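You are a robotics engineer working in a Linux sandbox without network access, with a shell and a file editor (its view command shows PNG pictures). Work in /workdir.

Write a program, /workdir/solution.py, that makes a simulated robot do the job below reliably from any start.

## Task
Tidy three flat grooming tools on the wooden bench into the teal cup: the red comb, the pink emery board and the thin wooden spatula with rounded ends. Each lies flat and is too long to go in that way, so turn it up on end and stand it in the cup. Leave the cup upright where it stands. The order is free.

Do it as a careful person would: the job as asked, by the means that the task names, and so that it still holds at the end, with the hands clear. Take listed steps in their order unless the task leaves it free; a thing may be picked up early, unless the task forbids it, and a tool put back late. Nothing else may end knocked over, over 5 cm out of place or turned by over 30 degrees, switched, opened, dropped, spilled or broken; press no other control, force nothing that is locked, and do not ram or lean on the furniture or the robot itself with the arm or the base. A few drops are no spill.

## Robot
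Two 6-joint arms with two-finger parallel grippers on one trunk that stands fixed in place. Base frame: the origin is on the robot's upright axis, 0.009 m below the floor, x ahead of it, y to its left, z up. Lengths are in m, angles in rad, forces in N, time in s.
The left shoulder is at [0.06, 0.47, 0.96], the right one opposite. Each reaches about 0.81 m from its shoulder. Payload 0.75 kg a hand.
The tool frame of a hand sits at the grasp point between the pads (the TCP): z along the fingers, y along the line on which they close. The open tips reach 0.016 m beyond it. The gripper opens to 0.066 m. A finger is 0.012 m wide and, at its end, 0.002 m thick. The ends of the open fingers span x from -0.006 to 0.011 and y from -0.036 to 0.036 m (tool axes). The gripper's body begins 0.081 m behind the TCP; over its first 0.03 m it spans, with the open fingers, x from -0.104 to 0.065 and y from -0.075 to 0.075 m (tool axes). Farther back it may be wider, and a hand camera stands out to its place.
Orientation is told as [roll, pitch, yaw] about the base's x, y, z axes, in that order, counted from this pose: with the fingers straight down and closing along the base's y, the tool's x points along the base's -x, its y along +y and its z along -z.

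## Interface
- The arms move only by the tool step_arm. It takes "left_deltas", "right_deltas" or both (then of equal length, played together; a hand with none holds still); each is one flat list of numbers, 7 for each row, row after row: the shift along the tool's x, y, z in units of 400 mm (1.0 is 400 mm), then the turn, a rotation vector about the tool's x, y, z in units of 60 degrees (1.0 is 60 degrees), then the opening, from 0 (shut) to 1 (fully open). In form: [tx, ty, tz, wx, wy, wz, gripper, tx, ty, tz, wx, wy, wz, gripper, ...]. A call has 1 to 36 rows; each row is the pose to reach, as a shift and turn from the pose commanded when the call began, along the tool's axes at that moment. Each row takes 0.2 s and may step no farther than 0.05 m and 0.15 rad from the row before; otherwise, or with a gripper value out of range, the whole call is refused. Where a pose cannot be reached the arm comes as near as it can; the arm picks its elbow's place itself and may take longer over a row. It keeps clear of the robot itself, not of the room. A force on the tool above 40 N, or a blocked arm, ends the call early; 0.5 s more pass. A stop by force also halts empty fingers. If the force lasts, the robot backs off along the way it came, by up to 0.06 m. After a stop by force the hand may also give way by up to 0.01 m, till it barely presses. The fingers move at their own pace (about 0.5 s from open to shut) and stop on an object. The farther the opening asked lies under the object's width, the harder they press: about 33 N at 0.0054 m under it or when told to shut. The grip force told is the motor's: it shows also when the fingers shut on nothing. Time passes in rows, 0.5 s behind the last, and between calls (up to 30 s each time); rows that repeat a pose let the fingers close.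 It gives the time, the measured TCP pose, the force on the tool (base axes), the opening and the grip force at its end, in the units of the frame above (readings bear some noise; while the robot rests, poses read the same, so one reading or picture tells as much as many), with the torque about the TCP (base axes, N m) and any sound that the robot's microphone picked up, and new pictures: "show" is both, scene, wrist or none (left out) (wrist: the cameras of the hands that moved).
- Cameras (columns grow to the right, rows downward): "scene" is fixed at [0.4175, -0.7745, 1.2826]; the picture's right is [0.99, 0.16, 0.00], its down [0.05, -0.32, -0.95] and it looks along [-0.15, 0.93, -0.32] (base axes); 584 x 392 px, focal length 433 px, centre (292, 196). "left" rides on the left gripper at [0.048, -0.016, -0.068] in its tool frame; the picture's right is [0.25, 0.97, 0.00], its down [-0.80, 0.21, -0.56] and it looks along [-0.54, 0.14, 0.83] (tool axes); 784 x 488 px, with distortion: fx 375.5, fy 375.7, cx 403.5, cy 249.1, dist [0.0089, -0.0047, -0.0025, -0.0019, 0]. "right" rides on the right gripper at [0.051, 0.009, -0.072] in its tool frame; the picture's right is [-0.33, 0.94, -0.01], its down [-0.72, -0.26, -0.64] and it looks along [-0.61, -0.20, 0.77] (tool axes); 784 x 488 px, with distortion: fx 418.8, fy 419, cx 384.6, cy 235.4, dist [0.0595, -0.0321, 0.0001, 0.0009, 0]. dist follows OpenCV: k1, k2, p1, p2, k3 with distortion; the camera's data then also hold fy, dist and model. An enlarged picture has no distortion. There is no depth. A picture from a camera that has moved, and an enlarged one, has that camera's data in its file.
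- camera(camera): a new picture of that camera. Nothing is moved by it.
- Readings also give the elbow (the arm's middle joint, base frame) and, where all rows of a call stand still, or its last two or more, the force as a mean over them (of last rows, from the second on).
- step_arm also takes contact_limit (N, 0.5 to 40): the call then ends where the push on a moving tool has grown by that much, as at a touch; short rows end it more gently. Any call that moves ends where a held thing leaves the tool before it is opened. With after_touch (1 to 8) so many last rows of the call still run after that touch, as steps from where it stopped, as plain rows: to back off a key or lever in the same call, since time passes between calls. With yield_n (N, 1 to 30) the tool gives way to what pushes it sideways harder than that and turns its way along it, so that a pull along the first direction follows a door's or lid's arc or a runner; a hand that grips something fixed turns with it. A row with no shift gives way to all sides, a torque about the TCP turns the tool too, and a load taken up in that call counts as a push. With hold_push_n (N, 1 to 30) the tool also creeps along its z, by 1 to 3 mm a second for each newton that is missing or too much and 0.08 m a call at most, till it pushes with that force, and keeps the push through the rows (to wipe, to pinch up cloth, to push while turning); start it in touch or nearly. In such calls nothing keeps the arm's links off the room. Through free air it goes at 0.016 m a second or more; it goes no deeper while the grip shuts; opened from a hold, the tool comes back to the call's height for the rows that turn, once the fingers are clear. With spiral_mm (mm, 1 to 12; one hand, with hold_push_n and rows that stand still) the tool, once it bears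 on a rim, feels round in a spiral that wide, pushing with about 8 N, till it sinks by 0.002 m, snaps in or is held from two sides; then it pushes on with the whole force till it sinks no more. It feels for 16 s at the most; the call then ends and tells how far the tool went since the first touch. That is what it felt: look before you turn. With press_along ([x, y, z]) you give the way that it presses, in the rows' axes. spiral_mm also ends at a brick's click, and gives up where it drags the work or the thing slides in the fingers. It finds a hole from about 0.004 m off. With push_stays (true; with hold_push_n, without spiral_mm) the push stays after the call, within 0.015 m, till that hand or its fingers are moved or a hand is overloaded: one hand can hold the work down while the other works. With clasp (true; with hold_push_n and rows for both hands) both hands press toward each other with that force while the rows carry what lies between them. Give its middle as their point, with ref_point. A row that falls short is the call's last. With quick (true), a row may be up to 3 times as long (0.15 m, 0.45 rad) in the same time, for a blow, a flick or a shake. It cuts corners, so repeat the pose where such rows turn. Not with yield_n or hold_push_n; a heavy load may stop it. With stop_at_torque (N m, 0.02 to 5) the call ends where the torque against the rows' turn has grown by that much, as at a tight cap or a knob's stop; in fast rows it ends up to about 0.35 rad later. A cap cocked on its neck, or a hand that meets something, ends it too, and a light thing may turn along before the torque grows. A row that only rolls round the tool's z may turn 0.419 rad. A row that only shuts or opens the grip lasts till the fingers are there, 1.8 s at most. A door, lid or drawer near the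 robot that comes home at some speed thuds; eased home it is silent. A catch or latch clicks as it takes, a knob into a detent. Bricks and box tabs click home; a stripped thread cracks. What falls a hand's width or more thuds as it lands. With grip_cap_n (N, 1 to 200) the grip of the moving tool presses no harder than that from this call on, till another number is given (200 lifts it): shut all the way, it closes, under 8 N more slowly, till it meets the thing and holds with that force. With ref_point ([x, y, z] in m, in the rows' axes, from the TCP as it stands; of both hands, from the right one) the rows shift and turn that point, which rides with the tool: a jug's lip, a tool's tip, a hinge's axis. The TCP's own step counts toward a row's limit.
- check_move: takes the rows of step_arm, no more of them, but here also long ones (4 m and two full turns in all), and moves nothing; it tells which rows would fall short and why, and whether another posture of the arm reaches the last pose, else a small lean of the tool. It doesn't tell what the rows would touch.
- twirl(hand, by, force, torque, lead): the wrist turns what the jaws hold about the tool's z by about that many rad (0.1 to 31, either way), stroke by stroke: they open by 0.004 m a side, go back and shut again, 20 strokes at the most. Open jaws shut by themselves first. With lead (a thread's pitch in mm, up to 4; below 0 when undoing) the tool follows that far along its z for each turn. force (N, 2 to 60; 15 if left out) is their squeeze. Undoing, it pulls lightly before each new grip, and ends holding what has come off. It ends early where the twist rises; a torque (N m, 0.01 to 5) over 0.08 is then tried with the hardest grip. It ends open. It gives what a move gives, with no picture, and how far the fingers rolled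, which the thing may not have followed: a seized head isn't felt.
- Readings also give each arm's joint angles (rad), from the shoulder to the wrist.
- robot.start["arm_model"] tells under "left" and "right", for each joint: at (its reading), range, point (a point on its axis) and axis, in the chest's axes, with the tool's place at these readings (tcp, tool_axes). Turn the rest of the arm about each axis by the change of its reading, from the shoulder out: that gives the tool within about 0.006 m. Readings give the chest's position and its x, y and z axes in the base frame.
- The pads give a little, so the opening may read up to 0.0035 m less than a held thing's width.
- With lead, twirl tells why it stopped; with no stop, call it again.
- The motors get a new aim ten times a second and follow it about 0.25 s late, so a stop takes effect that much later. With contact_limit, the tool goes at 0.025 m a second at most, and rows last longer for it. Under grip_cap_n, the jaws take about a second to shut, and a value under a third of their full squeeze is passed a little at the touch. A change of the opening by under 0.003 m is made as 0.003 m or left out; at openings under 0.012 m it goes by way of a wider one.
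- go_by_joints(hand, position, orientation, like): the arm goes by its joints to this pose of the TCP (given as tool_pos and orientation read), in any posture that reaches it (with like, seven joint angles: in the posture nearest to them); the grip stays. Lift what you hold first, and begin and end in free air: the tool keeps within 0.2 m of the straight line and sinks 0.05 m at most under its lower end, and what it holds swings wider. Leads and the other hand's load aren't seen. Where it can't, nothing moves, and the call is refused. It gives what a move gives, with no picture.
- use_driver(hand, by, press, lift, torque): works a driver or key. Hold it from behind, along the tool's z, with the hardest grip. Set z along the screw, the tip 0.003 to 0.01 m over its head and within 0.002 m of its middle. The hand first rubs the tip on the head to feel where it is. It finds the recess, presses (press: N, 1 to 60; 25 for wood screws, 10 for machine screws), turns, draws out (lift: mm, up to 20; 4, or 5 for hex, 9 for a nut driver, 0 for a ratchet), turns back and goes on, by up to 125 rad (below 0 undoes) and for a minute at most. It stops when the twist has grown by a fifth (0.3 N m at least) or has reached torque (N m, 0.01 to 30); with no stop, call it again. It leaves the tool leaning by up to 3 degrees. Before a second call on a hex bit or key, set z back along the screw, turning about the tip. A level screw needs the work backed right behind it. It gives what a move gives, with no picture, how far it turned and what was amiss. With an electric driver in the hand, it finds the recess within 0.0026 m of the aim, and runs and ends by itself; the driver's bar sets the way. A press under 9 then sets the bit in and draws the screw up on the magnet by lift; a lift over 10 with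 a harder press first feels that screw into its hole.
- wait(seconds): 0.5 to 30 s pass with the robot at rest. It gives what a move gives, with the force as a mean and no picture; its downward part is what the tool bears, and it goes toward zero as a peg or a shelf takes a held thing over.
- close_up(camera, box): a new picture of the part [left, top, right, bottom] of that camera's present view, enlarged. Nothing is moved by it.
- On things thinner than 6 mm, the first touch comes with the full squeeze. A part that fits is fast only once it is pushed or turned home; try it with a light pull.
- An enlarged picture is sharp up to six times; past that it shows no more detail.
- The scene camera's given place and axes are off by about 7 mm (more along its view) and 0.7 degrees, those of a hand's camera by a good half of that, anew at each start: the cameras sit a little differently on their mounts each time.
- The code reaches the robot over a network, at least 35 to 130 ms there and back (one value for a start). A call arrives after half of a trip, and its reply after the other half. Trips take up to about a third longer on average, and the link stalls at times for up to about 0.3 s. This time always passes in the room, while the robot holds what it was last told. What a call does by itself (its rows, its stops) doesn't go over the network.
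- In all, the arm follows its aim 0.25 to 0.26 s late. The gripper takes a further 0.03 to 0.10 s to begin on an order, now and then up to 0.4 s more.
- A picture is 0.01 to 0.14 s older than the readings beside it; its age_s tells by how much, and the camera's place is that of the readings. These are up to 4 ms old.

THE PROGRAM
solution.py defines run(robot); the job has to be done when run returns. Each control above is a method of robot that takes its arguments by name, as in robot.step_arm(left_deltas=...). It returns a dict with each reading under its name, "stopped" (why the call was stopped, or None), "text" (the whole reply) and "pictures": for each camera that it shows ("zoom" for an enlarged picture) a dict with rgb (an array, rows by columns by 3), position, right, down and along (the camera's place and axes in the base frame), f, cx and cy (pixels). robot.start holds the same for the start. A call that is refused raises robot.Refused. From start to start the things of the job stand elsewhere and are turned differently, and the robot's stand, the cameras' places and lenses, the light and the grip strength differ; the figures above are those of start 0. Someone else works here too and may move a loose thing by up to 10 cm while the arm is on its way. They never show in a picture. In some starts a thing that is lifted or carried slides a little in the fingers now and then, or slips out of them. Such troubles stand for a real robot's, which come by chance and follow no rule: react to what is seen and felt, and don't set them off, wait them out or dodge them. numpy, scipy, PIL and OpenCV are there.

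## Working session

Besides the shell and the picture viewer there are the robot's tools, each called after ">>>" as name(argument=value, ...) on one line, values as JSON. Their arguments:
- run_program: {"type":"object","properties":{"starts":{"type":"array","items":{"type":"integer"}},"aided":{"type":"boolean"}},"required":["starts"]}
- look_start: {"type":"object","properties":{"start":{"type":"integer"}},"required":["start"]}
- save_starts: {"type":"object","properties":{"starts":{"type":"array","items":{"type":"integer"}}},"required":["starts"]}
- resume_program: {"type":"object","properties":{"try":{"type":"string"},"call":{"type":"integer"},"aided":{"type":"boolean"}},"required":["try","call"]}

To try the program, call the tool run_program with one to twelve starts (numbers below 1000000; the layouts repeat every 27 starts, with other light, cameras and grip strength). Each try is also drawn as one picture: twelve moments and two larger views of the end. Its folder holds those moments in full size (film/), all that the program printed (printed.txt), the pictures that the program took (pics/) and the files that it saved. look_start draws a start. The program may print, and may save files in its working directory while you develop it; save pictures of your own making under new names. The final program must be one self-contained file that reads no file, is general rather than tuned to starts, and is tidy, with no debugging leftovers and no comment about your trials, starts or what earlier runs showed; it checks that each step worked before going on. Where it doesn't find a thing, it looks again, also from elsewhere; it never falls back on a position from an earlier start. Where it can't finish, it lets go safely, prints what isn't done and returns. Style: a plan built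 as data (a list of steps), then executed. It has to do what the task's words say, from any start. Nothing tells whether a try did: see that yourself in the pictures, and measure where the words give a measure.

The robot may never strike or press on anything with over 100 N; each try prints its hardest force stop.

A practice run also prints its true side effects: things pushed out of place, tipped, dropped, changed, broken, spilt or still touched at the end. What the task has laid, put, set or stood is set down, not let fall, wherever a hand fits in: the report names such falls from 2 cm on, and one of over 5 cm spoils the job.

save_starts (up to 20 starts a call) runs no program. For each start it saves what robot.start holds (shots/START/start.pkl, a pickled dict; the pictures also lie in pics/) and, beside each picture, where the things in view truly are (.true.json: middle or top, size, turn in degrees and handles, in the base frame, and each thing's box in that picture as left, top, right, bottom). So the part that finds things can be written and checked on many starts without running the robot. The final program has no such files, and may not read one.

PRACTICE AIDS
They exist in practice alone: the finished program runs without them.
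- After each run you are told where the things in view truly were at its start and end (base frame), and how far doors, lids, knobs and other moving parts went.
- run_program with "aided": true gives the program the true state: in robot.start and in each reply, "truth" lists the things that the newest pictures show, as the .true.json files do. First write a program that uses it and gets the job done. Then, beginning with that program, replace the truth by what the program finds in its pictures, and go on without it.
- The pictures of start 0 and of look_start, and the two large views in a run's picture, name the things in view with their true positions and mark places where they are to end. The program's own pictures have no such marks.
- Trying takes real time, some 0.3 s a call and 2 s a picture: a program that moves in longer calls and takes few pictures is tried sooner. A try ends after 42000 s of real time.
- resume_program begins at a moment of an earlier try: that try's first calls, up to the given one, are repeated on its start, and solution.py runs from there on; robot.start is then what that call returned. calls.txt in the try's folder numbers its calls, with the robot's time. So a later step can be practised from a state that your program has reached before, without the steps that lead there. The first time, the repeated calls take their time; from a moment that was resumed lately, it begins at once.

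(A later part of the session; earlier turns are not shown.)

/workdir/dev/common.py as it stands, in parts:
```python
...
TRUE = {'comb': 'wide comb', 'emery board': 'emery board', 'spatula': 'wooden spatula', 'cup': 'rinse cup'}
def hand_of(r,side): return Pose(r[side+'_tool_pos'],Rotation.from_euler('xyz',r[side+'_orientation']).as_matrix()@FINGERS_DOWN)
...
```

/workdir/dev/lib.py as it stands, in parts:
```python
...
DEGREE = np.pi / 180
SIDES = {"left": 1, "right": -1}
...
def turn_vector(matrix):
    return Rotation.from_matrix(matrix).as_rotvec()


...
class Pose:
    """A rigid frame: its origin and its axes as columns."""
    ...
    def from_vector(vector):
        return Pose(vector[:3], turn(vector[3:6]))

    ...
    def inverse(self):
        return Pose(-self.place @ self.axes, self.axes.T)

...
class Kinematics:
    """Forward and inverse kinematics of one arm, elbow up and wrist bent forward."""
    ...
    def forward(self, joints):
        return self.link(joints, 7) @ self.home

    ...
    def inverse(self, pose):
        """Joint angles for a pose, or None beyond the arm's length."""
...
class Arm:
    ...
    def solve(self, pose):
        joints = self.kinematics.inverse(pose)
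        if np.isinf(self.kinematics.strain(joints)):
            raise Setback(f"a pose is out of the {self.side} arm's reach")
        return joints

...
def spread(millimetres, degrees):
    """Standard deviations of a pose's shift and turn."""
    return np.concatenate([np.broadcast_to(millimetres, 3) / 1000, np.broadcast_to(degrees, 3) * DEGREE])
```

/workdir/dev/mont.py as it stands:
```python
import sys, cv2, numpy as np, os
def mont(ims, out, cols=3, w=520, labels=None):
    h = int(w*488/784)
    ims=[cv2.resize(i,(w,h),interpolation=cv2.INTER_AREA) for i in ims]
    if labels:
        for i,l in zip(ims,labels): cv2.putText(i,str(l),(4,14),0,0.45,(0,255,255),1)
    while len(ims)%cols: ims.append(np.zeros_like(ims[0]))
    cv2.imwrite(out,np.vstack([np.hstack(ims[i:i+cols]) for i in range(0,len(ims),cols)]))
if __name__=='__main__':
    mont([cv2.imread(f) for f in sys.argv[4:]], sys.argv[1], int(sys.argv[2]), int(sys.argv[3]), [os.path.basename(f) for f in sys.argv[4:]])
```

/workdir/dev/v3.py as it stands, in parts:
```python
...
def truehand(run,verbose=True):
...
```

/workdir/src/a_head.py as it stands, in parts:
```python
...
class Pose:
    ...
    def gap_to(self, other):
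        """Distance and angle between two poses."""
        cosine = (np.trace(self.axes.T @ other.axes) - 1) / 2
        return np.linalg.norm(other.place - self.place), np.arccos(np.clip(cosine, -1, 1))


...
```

```bash
cd /workdir && nproc && free -g && cat src/[a-d]_*.py > dev/lib.py && cat > dev/v4.py <<'E'
from common import *
from v3 import truehand
import os
for run in sys.argv[1:]:
    f=run+'/truehand.pkl'
    if not os.path.exists(f):
        out,_=truehand(run,False); pickle.dump([(i,s,q,h.place,h.axes,x,C) for i,s,q,h,x,C in out],open(f,'wb'))
    out=pickle.load(open(f,'rb'))
    st=pickle.load(open(run+'/log.pkl','rb'))[0][2]
    for side in SIDES:
        K=Kinematics(st['arm_model'][side],st['chest position'])
        D=[o for o in out if o[1]==side]
        if len(D)<5: continue
        def jac(q):
            b=K.forward(q).inverse(); c=[]
            for j in (0,1,3,4,5,6):
                d=b@K.forward(q+1e-5*np.eye(7)[j]); c.append(np.r_[d.place,turn_vector(d.axes)]/1e-5)
            return np.array(c).T
        def base(p,A):
            h=Pose(p,A); c=[]
            for j in range(6):
                S=Pose(K.points[0])
                d=h.inverse()@S@Pose.from_vector(1e-5*np.eye(6)[j])@S.inverse()@h; c.append(np.r_[d.place,turn_vector(d.axes)]/1e-5)
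            return np.array(c).T
        def world(p,A):
            M=np.zeros((6,6)); M[:3,:3]=A.T; M[3:,3:]=A.T; return M
        models={'joints':(lambda o:jac(o[2]),np.full(6,2*DEGREE)),
          'joints+tool':(lambda o:np.hstack([jac(o[2]),np.eye(6)]),np.r_[np.full(6,2*DEGREE),spread(5,2)]),
          'joints+base':(lambda o:np.hstack([jac(o[2]),base(o[3],o[4])]),np.r_[np.full(6,2*DEGREE),spread(10,2)]),
          'joints+base+tool':(lambda o:np.hstack([jac(o[2]),base(o[3],o[4]),np.eye(6)]),np.r_[np.full(6,2*DEGREE),spread(10,2),spread(5,2)]),
          'world+tool':(lambda o:np.hstack([world(o[3],o[4]),np.eye(6)]),np.r_[spread(10,2),spread(5,2)]),
          'joints+jrot':(lambda o:np.hstack([jac(o[2]),jac(o[2])*np.array([0,0,0,1,1,1])[:,None]]),np.r_[np.full(6,2*DEGREE),np.full(6,2*DEGREE)]),
          }
        for name,(F,sd) in models.items():
            L=np.diag(1/sd**2); b=np.zeros(len(sd))
            for o in D:
                H=F(o); W=np.linalg.inv(o[6]+np.diag(spread(0.5,0.1)**2)); L=L+H.T@W@H; b+=H.T@W@o[5]
            x=np.linalg.solve(L,b)
            R=np.array([o[5]-F(o)@x for o in D]); chi=np.array([r@np.linalg.inv(o[6]+np.diag(spread(0.5,0.1)**2))@r for r,o in zip(R,D)])
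            print(run,side,len(D),name,'chi med %.1f mean %.1f'%(np.median(chi),chi.mean()),'res',np.median(abs(R),0)/spread(1,1),'x',x/sd*2)
E
cd dev && python3 v4.py ../runs/005_start2 ../runs/003_start3 ../runs/002_start0
```

```text
2
               total        used        free      shared  buff/cache   available
Mem:               3           0           3           0           0           3
Swap:              0           0           0
../runs/005_start2 left 20 joints chi med 5.3 mean 7.0 res [3.3 3.1 2.7 0.7 0.3 0.4] x [-1.4 -0.5  0.2  3.   1.3 -0.1]
../runs/005_start2 left 20 joints+tool chi med 4.2 mean 4.7 res [2.4 2.5 2.3 0.7 0.2 0.3] x [-1.4 -0.6  0.4  3.1  1.1 -0.1 -0.5  0.5  0.1 -0.1  0.3  0.1]
../runs/005_start2 left 20 joints+base chi med 3.1 mean 4.0 res [2.5 2.1 3.  0.5 0.2 0.3] x [-0.6 -0.5  0.5  3.2  1.1  0.1  0.9  0.5  0.6 -0.1  0.2  0.4]
../runs/005_start2 left 20 joints+base+tool chi med 2.5 mean 3.5 res [2.4 2.4 3.  0.5 0.1 0.3] x [-0.6 -0.9  0.4  3.2  1.   0.   0.6  0.7  0.8  0.3  0.5  0.5 -0.1  0.   0.5 -0.1  0.1 -0. ]
../runs/005_start2 left 20 world+tool chi med 54.6 mean 64.5 res [2.9 4.  5.8 0.7 0.6 0.9] x [ 0.6  2.4  0.9 -2.2  4.   1.7  0.9 -1.3  0.8  0.   0.5  1.1]
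../runs/005_start2 left 20 joints+jrot chi med 3.3 mean 4.4 res [2.7 2.6 2.2 0.6 0.3 0.3] x [-1.5 -0.5  0.3  2.6  1.1  0.1  0.5 -0.1 -0.1  0.7  0.3  0. ]
../runs/005_start2 right 20 joints chi med 9.9 mean 12.7 res [0.9 2.7 1.5 0.3 0.3 0.1] x [ 0.9 -1.2  1.2 -0.  -2.8  1.8]
../runs/005_start2 right 20 joints+tool chi med 5.9 mean 6.8 res [0.7 2.1 1.3 0.3 0.2 0.2] x [ 0.8 -0.6  0.5  0.1 -2.1  0.9  1.   0.4 -0.5  0.  -0.8  0.9]
../runs/005_start2 right 20 joints+base chi med 1.0 mean 1.4 res [1.7 1.  1.2 0.2 0.2 0.2] x [ 0.1  1.  -1.  -0.2 -2.4  1.4 -2.4 -0.6  0.1  0.3 -0.1  0.1]
../runs/005_start2 right 20 joints+base+tool chi med 0.8 mean 1.1 res [1.5 1.  1.1 0.2 0.2 0.2] x [ 0.2  1.2 -0.9 -0.2 -2.3  0.7 -2.1 -0.3 -0.   0.5 -0.3  0.   0.1 -0.1 -0.3 -0.  -0.2  0.7]
../runs/005_start2 right 20 world+tool chi med 3.0 mean 10.2 res [1.9 1.6 2.1 0.4 0.3 0.1] x [-1.5  1.3  0.1  1.8 -1.8  1.2 -1.3  0.6 -0.9 -0.1 -0.2  2.4]
../runs/005_start2 right 20 joints+jrot chi med 3.7 mean 6.3 res [1.2 0.9 2.  0.2 0.3 0.1] x [ 0.8  0.3 -0.9  1.2  0.4  0.8 -0.3 -0.1 -0.1 -1.6 -2.5  0.7]
../runs/003_start3 left 5 joints chi med 8.8 mean 12.5 res [3.4 0.8 0.9 0.1 0.3 0.3] x [-0.5  1.2 -1.8 -0.8  3.7 -4.1]
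../runs/003_start3 left 5 joints+tool chi med 9.2 mean 9.0 res [4.7 1.4 1.  0.3 0.3 0.4] x [-0.5  0.9 -1.5 -0.8  3.6 -2.1 -1.  -0.1  0.5 -0.2  0.3  2.1]
../runs/003_start3 left 5 joints+base chi med 2.4 mean 2.9 res [2.  0.2 1.1 0.1 0.4 0.1] x [ 0.2  0.4  0.2 -0.4  3.  -3.5  2.   0.1  0.6  0.3 -0.6  0. ]
../runs/003_start3 left 5 joints+base+tool chi med 1.0 mean 1.1 res [2.7 0.9 0.3 0.2 0.  0.1] x [ 0.   0.3  0.7 -0.4  2.9 -1.8  2.1 -0.2  0.2  0.1 -0.9 -0.  -0.7  0.5 -0.2  0.1  0.2  1.8]
../runs/003_start3 left 5 world+tool chi med 67.6 mean 67.9 res [6.9 2.3 1.6 1.1 1.1 1.1] x [-0.3  2.   2.7  3.3  1.7 -1.8 -0.6  1.1  5.9  1.  -0.9  2.9]
../runs/003_start3 left 5 joints+jrot chi med 2.3 mean 5.1 res [2.9 1.1 1.5 0.2 0.4 0.1] x [-0.7  1.5 -2.4 -0.1  4.  -1.8  0.8  0.7  0.7 -1.  -1.1 -1.8]
../runs/003_start3 right 5 joints chi med 6.9 mean 12.6 res [1.  2.3 3.7 0.4 0.3 0.2] x [ 1.1  0.   0.1 -2.7 -0.4 -3.4]
../runs/003_start3 right 5 joints+tool chi med 5.8 mean 8.1 res [1.1 2.4 2.9 0.5 0.4 0.4] x [ 1.2  0.3 -0.1 -2.8 -0.3 -1.6  0.7  0.  -0.7 -0.3 -0.3 -1.6]
../runs/003_start3 right 5 joints+base chi med 7.4 mean 9.3 res [1.  2.5 3.6 0.4 0.6 0.3] x [ 0.5  0.  -0.7 -2.9 -0.2 -3.7 -1.2 -0.1  0.7 -0.2  1.   0.3]
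../runs/003_start3 right 5 joints+base+tool chi med 5.2 mean 5.9 res [0.2 3.2 3.  0.6 0.3 0.4] x [ 0.7 -1.7 -0.3 -2.7 -0.  -1.5  0.1 -0.6 -0.7 -1.2  1.3  0.7  0.6 -0.1 -0.9 -0.5 -0.4 -1.5]
../runs/003_start3 right 5 world+tool chi med 22.4 mean 27.3 res [8.3 7.9 3.  0.5 1.9 0.4] x [-0.3  1.5 -1.4 -3.4 -2.8  3.3  2.6 -0.1 -1.5 -0.7 -1.2 -0.4]
../runs/003_start3 right 5 joints+jrot chi med 6.5 mean 9.8 res [1.1 2.9 3.5 0.2 0.7 0.3] x [ 1.1 -0.5  1.  -3.1 -1.3 -1.7 -0.2 -0.4 -0.4  0.7  1.2 -1.7]
../runs/002_start0 left 6 joints chi med 5.2 mean 5.1 res [0.4 0.8 1.3 0.1 0.2 0.1] x [-0.2 -1.1  1.   1.6 -1.2 -5.2]
../runs/002_start0 left 6 joints+tool chi med 1.1 mean 1.5 res [0.4 0.9 0.4 0.2 0.1 0.1] x [-0.3 -0.5  0.7  1.5 -1.1 -2.6  0.  -0.7 -1.6 -0.2  0.   2.6]
../runs/002_start0 left 6 joints+base chi med 2.0 mean 2.5 res [1.4 0.5 0.5 0.1 0.1 0. ] x [-0.2 -0.1  0.5  1.6 -1.5 -5.3 -0.8  0.6  1.1 -0.2  0.2  0.1]
../runs/002_start0 left 6 joints+base+tool chi med 0.5 mean 0.7 res [0.7 0.7 0.5 0.1 0.1 0.1] x [-0.1  0.2  0.1  1.3 -1.1 -2.6 -0.7  0.3  0.6 -0.4  0.3  0.1 -0.2 -0.6 -0.9 -0.2  0.   2.6]
../runs/002_start0 left 6 world+tool chi med 5.0 mean 5.6 res [1.7 0.8 0.7 0.1 0.2 0.3] x [ 0.2 -0.2 -0.6 -1.8  0.8 -0.2  0.  -0.4 -2.9 -0.2 -0.1  5.8]
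../runs/002_start0 left 6 joints+jrot chi med 3.6 mean 3.6 res [1.7 0.8 1.  0.1 0.  0. ] x [-0.1 -0.8  0.5  1.  -0.8 -2.6 -0.2  0.4  0.4  0.8 -0.8 -2.6]
../runs/002_start0 right 13 joints chi med 2.5 mean 3.2 res [1.9 0.7 1.  0.3 0.2 0.1] x [ 0.1  0.1 -0.1 -0.8  0.5  2.2]
../runs/002_start0 right 13 joints+tool chi med 1.2 mean 1.7 res [0.7 0.6 1.7 0.1 0.2 0.1] x [ 0.1 -0.2  0.1 -0.7  0.3  1.1 -0.5 -0.1  0.6 -0.1  0.1  1.1]
../runs/002_start0 right 13 joints+base chi med 1.1 mean 1.7 res [1.6 0.7 1.8 0.2 0.2 0.1] x [ 0.1 -0.7  0.5 -0.7  0.4  2.2  0.4  0.4 -0.3 -0.2  0.2  0. ]
../runs/002_start0 right 13 joints+base+tool chi med 1.1 mean 1.5 res [0.9 0.7 2.  0.2 0.2 0.1] x [ 0.1 -0.4  0.3 -0.7  0.4  1.1  0.3  0.2 -0.2 -0.   0.2  0.  -0.4  0.   0.1 -0.   0.1  1.1]
../runs/002_start0 right 13 world+tool chi med 3.3 mean 4.6 res [1.3 1.2 1.7 0.2 0.3 0.2] x [-0.7 -0.6  0.6 -0.9 -0.8  1.  -0.5 -0.6  2.  -0.7  0.   3.3]
../runs/002_start0 right 13 joints+jrot chi med 1.5 mean 2.5 res [1.1 0.7 1.5 0.2 0.1 0.1] x [ 0.   0.   0.  -0.2  0.5  1.1  0.1 -0.1 -0.1 -0.7 -0.1  1.1]
```

```bash
cd /workdir/dev && cat > t1.py <<'E'
from common import *
np.set_printoptions(precision=4)
log=pickle.load(open('../runs/005_start2/log.pkl','rb')); st=log[0][2]
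print(st['left_joint angles'],st['left_tool_pos'],st['arm_model']['left']['range'], st.keys())
for side in SIDES:
    K=Kinematics(st['arm_model'][side],st['chest position']); e=[]
    for n,k,r in log:
        if side+'_tool_pos' in r: e.append(K.forward(np.array(r[side+'_joint angles'])).gap_to(hand_of(r,side)))
    print(np.max(e,0),np.median(e,0))
print([ (n,list(k),[x for x in r if 'tool_pos' in x]) for n,k,r in log[:6]])
print(log[2][2]['text'])
import glob
for s in range(16):
    T={}
    for f in glob.glob(f'../shots/{s}/pics/*.true.json'):
        d=json.load(open(f)); 
        for t in (d['things'] if isinstance(d,dict) else d): T[t['name']]=t
    o=[]
    for n in ('cup','comb','emery board','spatula'):
        c=np.array(T[TRUE[n]]['centre']); o.append('%s %.2f %.2f L%.2f R%.2f'%(n[:4],c[0],c[1],np.hypot(c[0]-.06,c[1]-.47),np.hypot(c[0]-.06,c[1]+.47)))
    print(s,' | '.join(o))
E
python3 t1.py
```

```text
[1.056, 0.41, 0.0, 0.735, 0.002, 2.012, 1.056] [0.2786, 0.0833, 1.1358] [[-3.05433, 3.05433], [-1.81514, 1.22173], [0.0, 0.0], [0.03491, 3.10669], [-3.05433, 3.05433], [-1.8326, 2.19911], [-3.05433, 3.05433]] dict_keys(['stopped', 'text', 'time_s', 'left_tool_pos', 'left_orientation', 'left_force', 'left_torque', 'left_finger_gap', 'left_grasp_force', 'left_joint angles', 'left_elbow', 'right_tool_pos', 'right_orientation', 'right_force', 'right_torque', 'right_finger_gap', 'right_grasp_force', 'right_joint angles', 'right_elbow', 'chest position', 'chest axes', 'truth', 'pictures', 'arm_model'])
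[0.0011 0.003 ] [0.0004 0.0017]
[0.0011 0.0029] [0.0006 0.0019]
[('start', [], ['left_tool_pos', 'right_tool_pos']), ('go_by_joints', ['hand', 'position', 'orientation', 'like'], ['left_tool_pos', 'right_tool_pos']), ('step_arm', ['left_deltas'], ['left_tool_pos', 'right_tool_pos']), ('camera', ['camera'], []), ('go_by_joints', ['hand', 'position', 'orientation', 'like'], ['left_tool_pos', 'right_tool_pos']), ('step_arm', ['right_deltas'], ['left_tool_pos', 'right_tool_pos'])]
time_s: 3.4
left_tool_pos: [0.2378, 0.3024, 1.2042]
left_orientation: [-0.002, -0.011, -0.496]
left_force: [8.3, -8.0, 10.5]
left_torque: [-0.24, -0.18, 0.02]
left_finger_gap: 0.066
left_grasp_force: 0.3
left_joint angles: [0.757, -0.272, 0.0, 1.361, -0.002, 2.044, 0.26]
left_elbow: [0.043, 0.4861, 1.265]
right_tool_pos: [0.2621, -0.1259, 1.1642]
right_orientation: [-0.014, 0.005, 0.0]
right_force: [-4.7, -8.3, -7.9]
right_torque: [0.34, -0.12, 0.05]
right_finger_gap: 0.066
right_grasp_force: 0.0
right_joint angles: [1.04, 0.243, 0.0, 0.89, -0.002, 2.023, 1.038]
right_elbow: [0.126, -0.358, 1.2371]
left joints allow a turn about the tool's z of: [3.316, -2.793]
chest position: [-0.0001, 0.0, 0.9599]
chest axes: [[1.0, 0.0, 0.0], [0.0, 1.0, 0.0], [0.0, 0.0, 1.0]]
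0 cup 0.38 0.02 L0.56 R0.58 | comb 0.51 0.15 L0.55 R0.77 | emer 0.48 -0.18 L0.77 R0.52 | spat 0.35 -0.22 L0.75 R0.39
1 cup 0.36 0.05 L0.52 R0.60 | comb 0.36 0.24 L0.38 R0.78 | emer 0.41 -0.10 L0.67 R0.52 | spat 0.41 -0.22 L0.78 R0.43
2 cup 0.35 0.06 L0.50 R0.61 | comb 0.45 0.20 L0.47 R0.78 | emer 0.45 -0.12 L0.70 R0.53 | spat 0.35 -0.26 L0.79 R0.36
3 cup 0.33 0.01 L0.53 R0.56 | comb 0.45 0.17 L0.49 R0.75 | emer 0.40 -0.07 L0.64 R0.53 | spat 0.37 -0.16 L0.70 R0.44
4 cup 0.57 -0.00 L0.70 R0.69 | comb 0.45 0.21 L0.47 R0.79 | emer 0.45 -0.02 L0.63 R0.59 | spat 0.49 -0.23 L0.82 R0.49
5 cup 0.36 0.13 L0.45 R0.67 | comb 0.35 0.32 L0.33 R0.84 | emer 0.40 0.01 L0.58 R0.59 | spat 0.50 -0.17 L0.77 R0.53
6 cup 0.41 0.06 L0.54 R0.64 | comb 0.43 0.25 L0.43 R0.81 | emer 0.46 -0.08 L0.68 R0.56 | spat 0.39 -0.21 L0.75 R0.43
7 cup 0.49 -0.02 L0.66 R0.62 | comb 0.41 0.03 L0.56 R0.61 | emer 0.36 -0.28 L0.80 R0.35 | spat 0.33 -0.20 L0.72 R0.38
8 cup 0.47 -0.01 L0.63 R0.62 | comb 0.33 0.24 L0.36 R0.76 | emer 0.31 -0.04 L0.57 R0.50 | spat 0.27 -0.24 L0.74 R0.31
9 cup 0.54 0.01 L0.67 R0.68 | comb 0.41 0.25 L0.42 R0.80 | emer 0.39 -0.12 L0.67 R0.48 | spat 0.50 -0.12 L0.74 R0.56
10 cup 0.42 0.10 L0.51 R0.67 | comb 0.34 0.29 L0.34 R0.81 | emer 0.47 -0.05 L0.66 R0.59 | spat 0.43 -0.14 L0.72 R0.49
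11 cup 0.41 -0.10 L0.66 R0.51 | comb 0.47 0.11 L0.55 R0.71 | emer 0.49 -0.13 L0.74 R0.55 | spat 0.39 -0.25 L0.79 R0.39
12 cup 0.33 0.04 L0.50 R0.58 | comb 0.51 0.21 L0.52 R0.82 | emer 0.49 0.03 L0.61 R0.66 | spat 0.40 -0.13 L0.69 R0.48
13 cup 0.46 0.06 L0.57 R0.66 | comb 0.46 0.22 L0.47 R0.79 | emer 0.46 -0.13 L0.72 R0.53 | spat 0.43 -0.22 L0.79 R0.45
14 cup 0.44 -0.01 L0.61 R0.60 | comb 0.56 0.26 L0.54 R0.88 | emer 0.37 -0.12 L0.67 R0.47 | spat 0.51 -0.20 L0.81 R0.52
15 cup 0.42 -0.05 L0.63 R0.55 | comb 0.38 0.18 L0.43 R0.72 | emer 0.38 -0.25 L0.78 R0.39 | spat 0.49 -0.27 L0.85 R0.47
```

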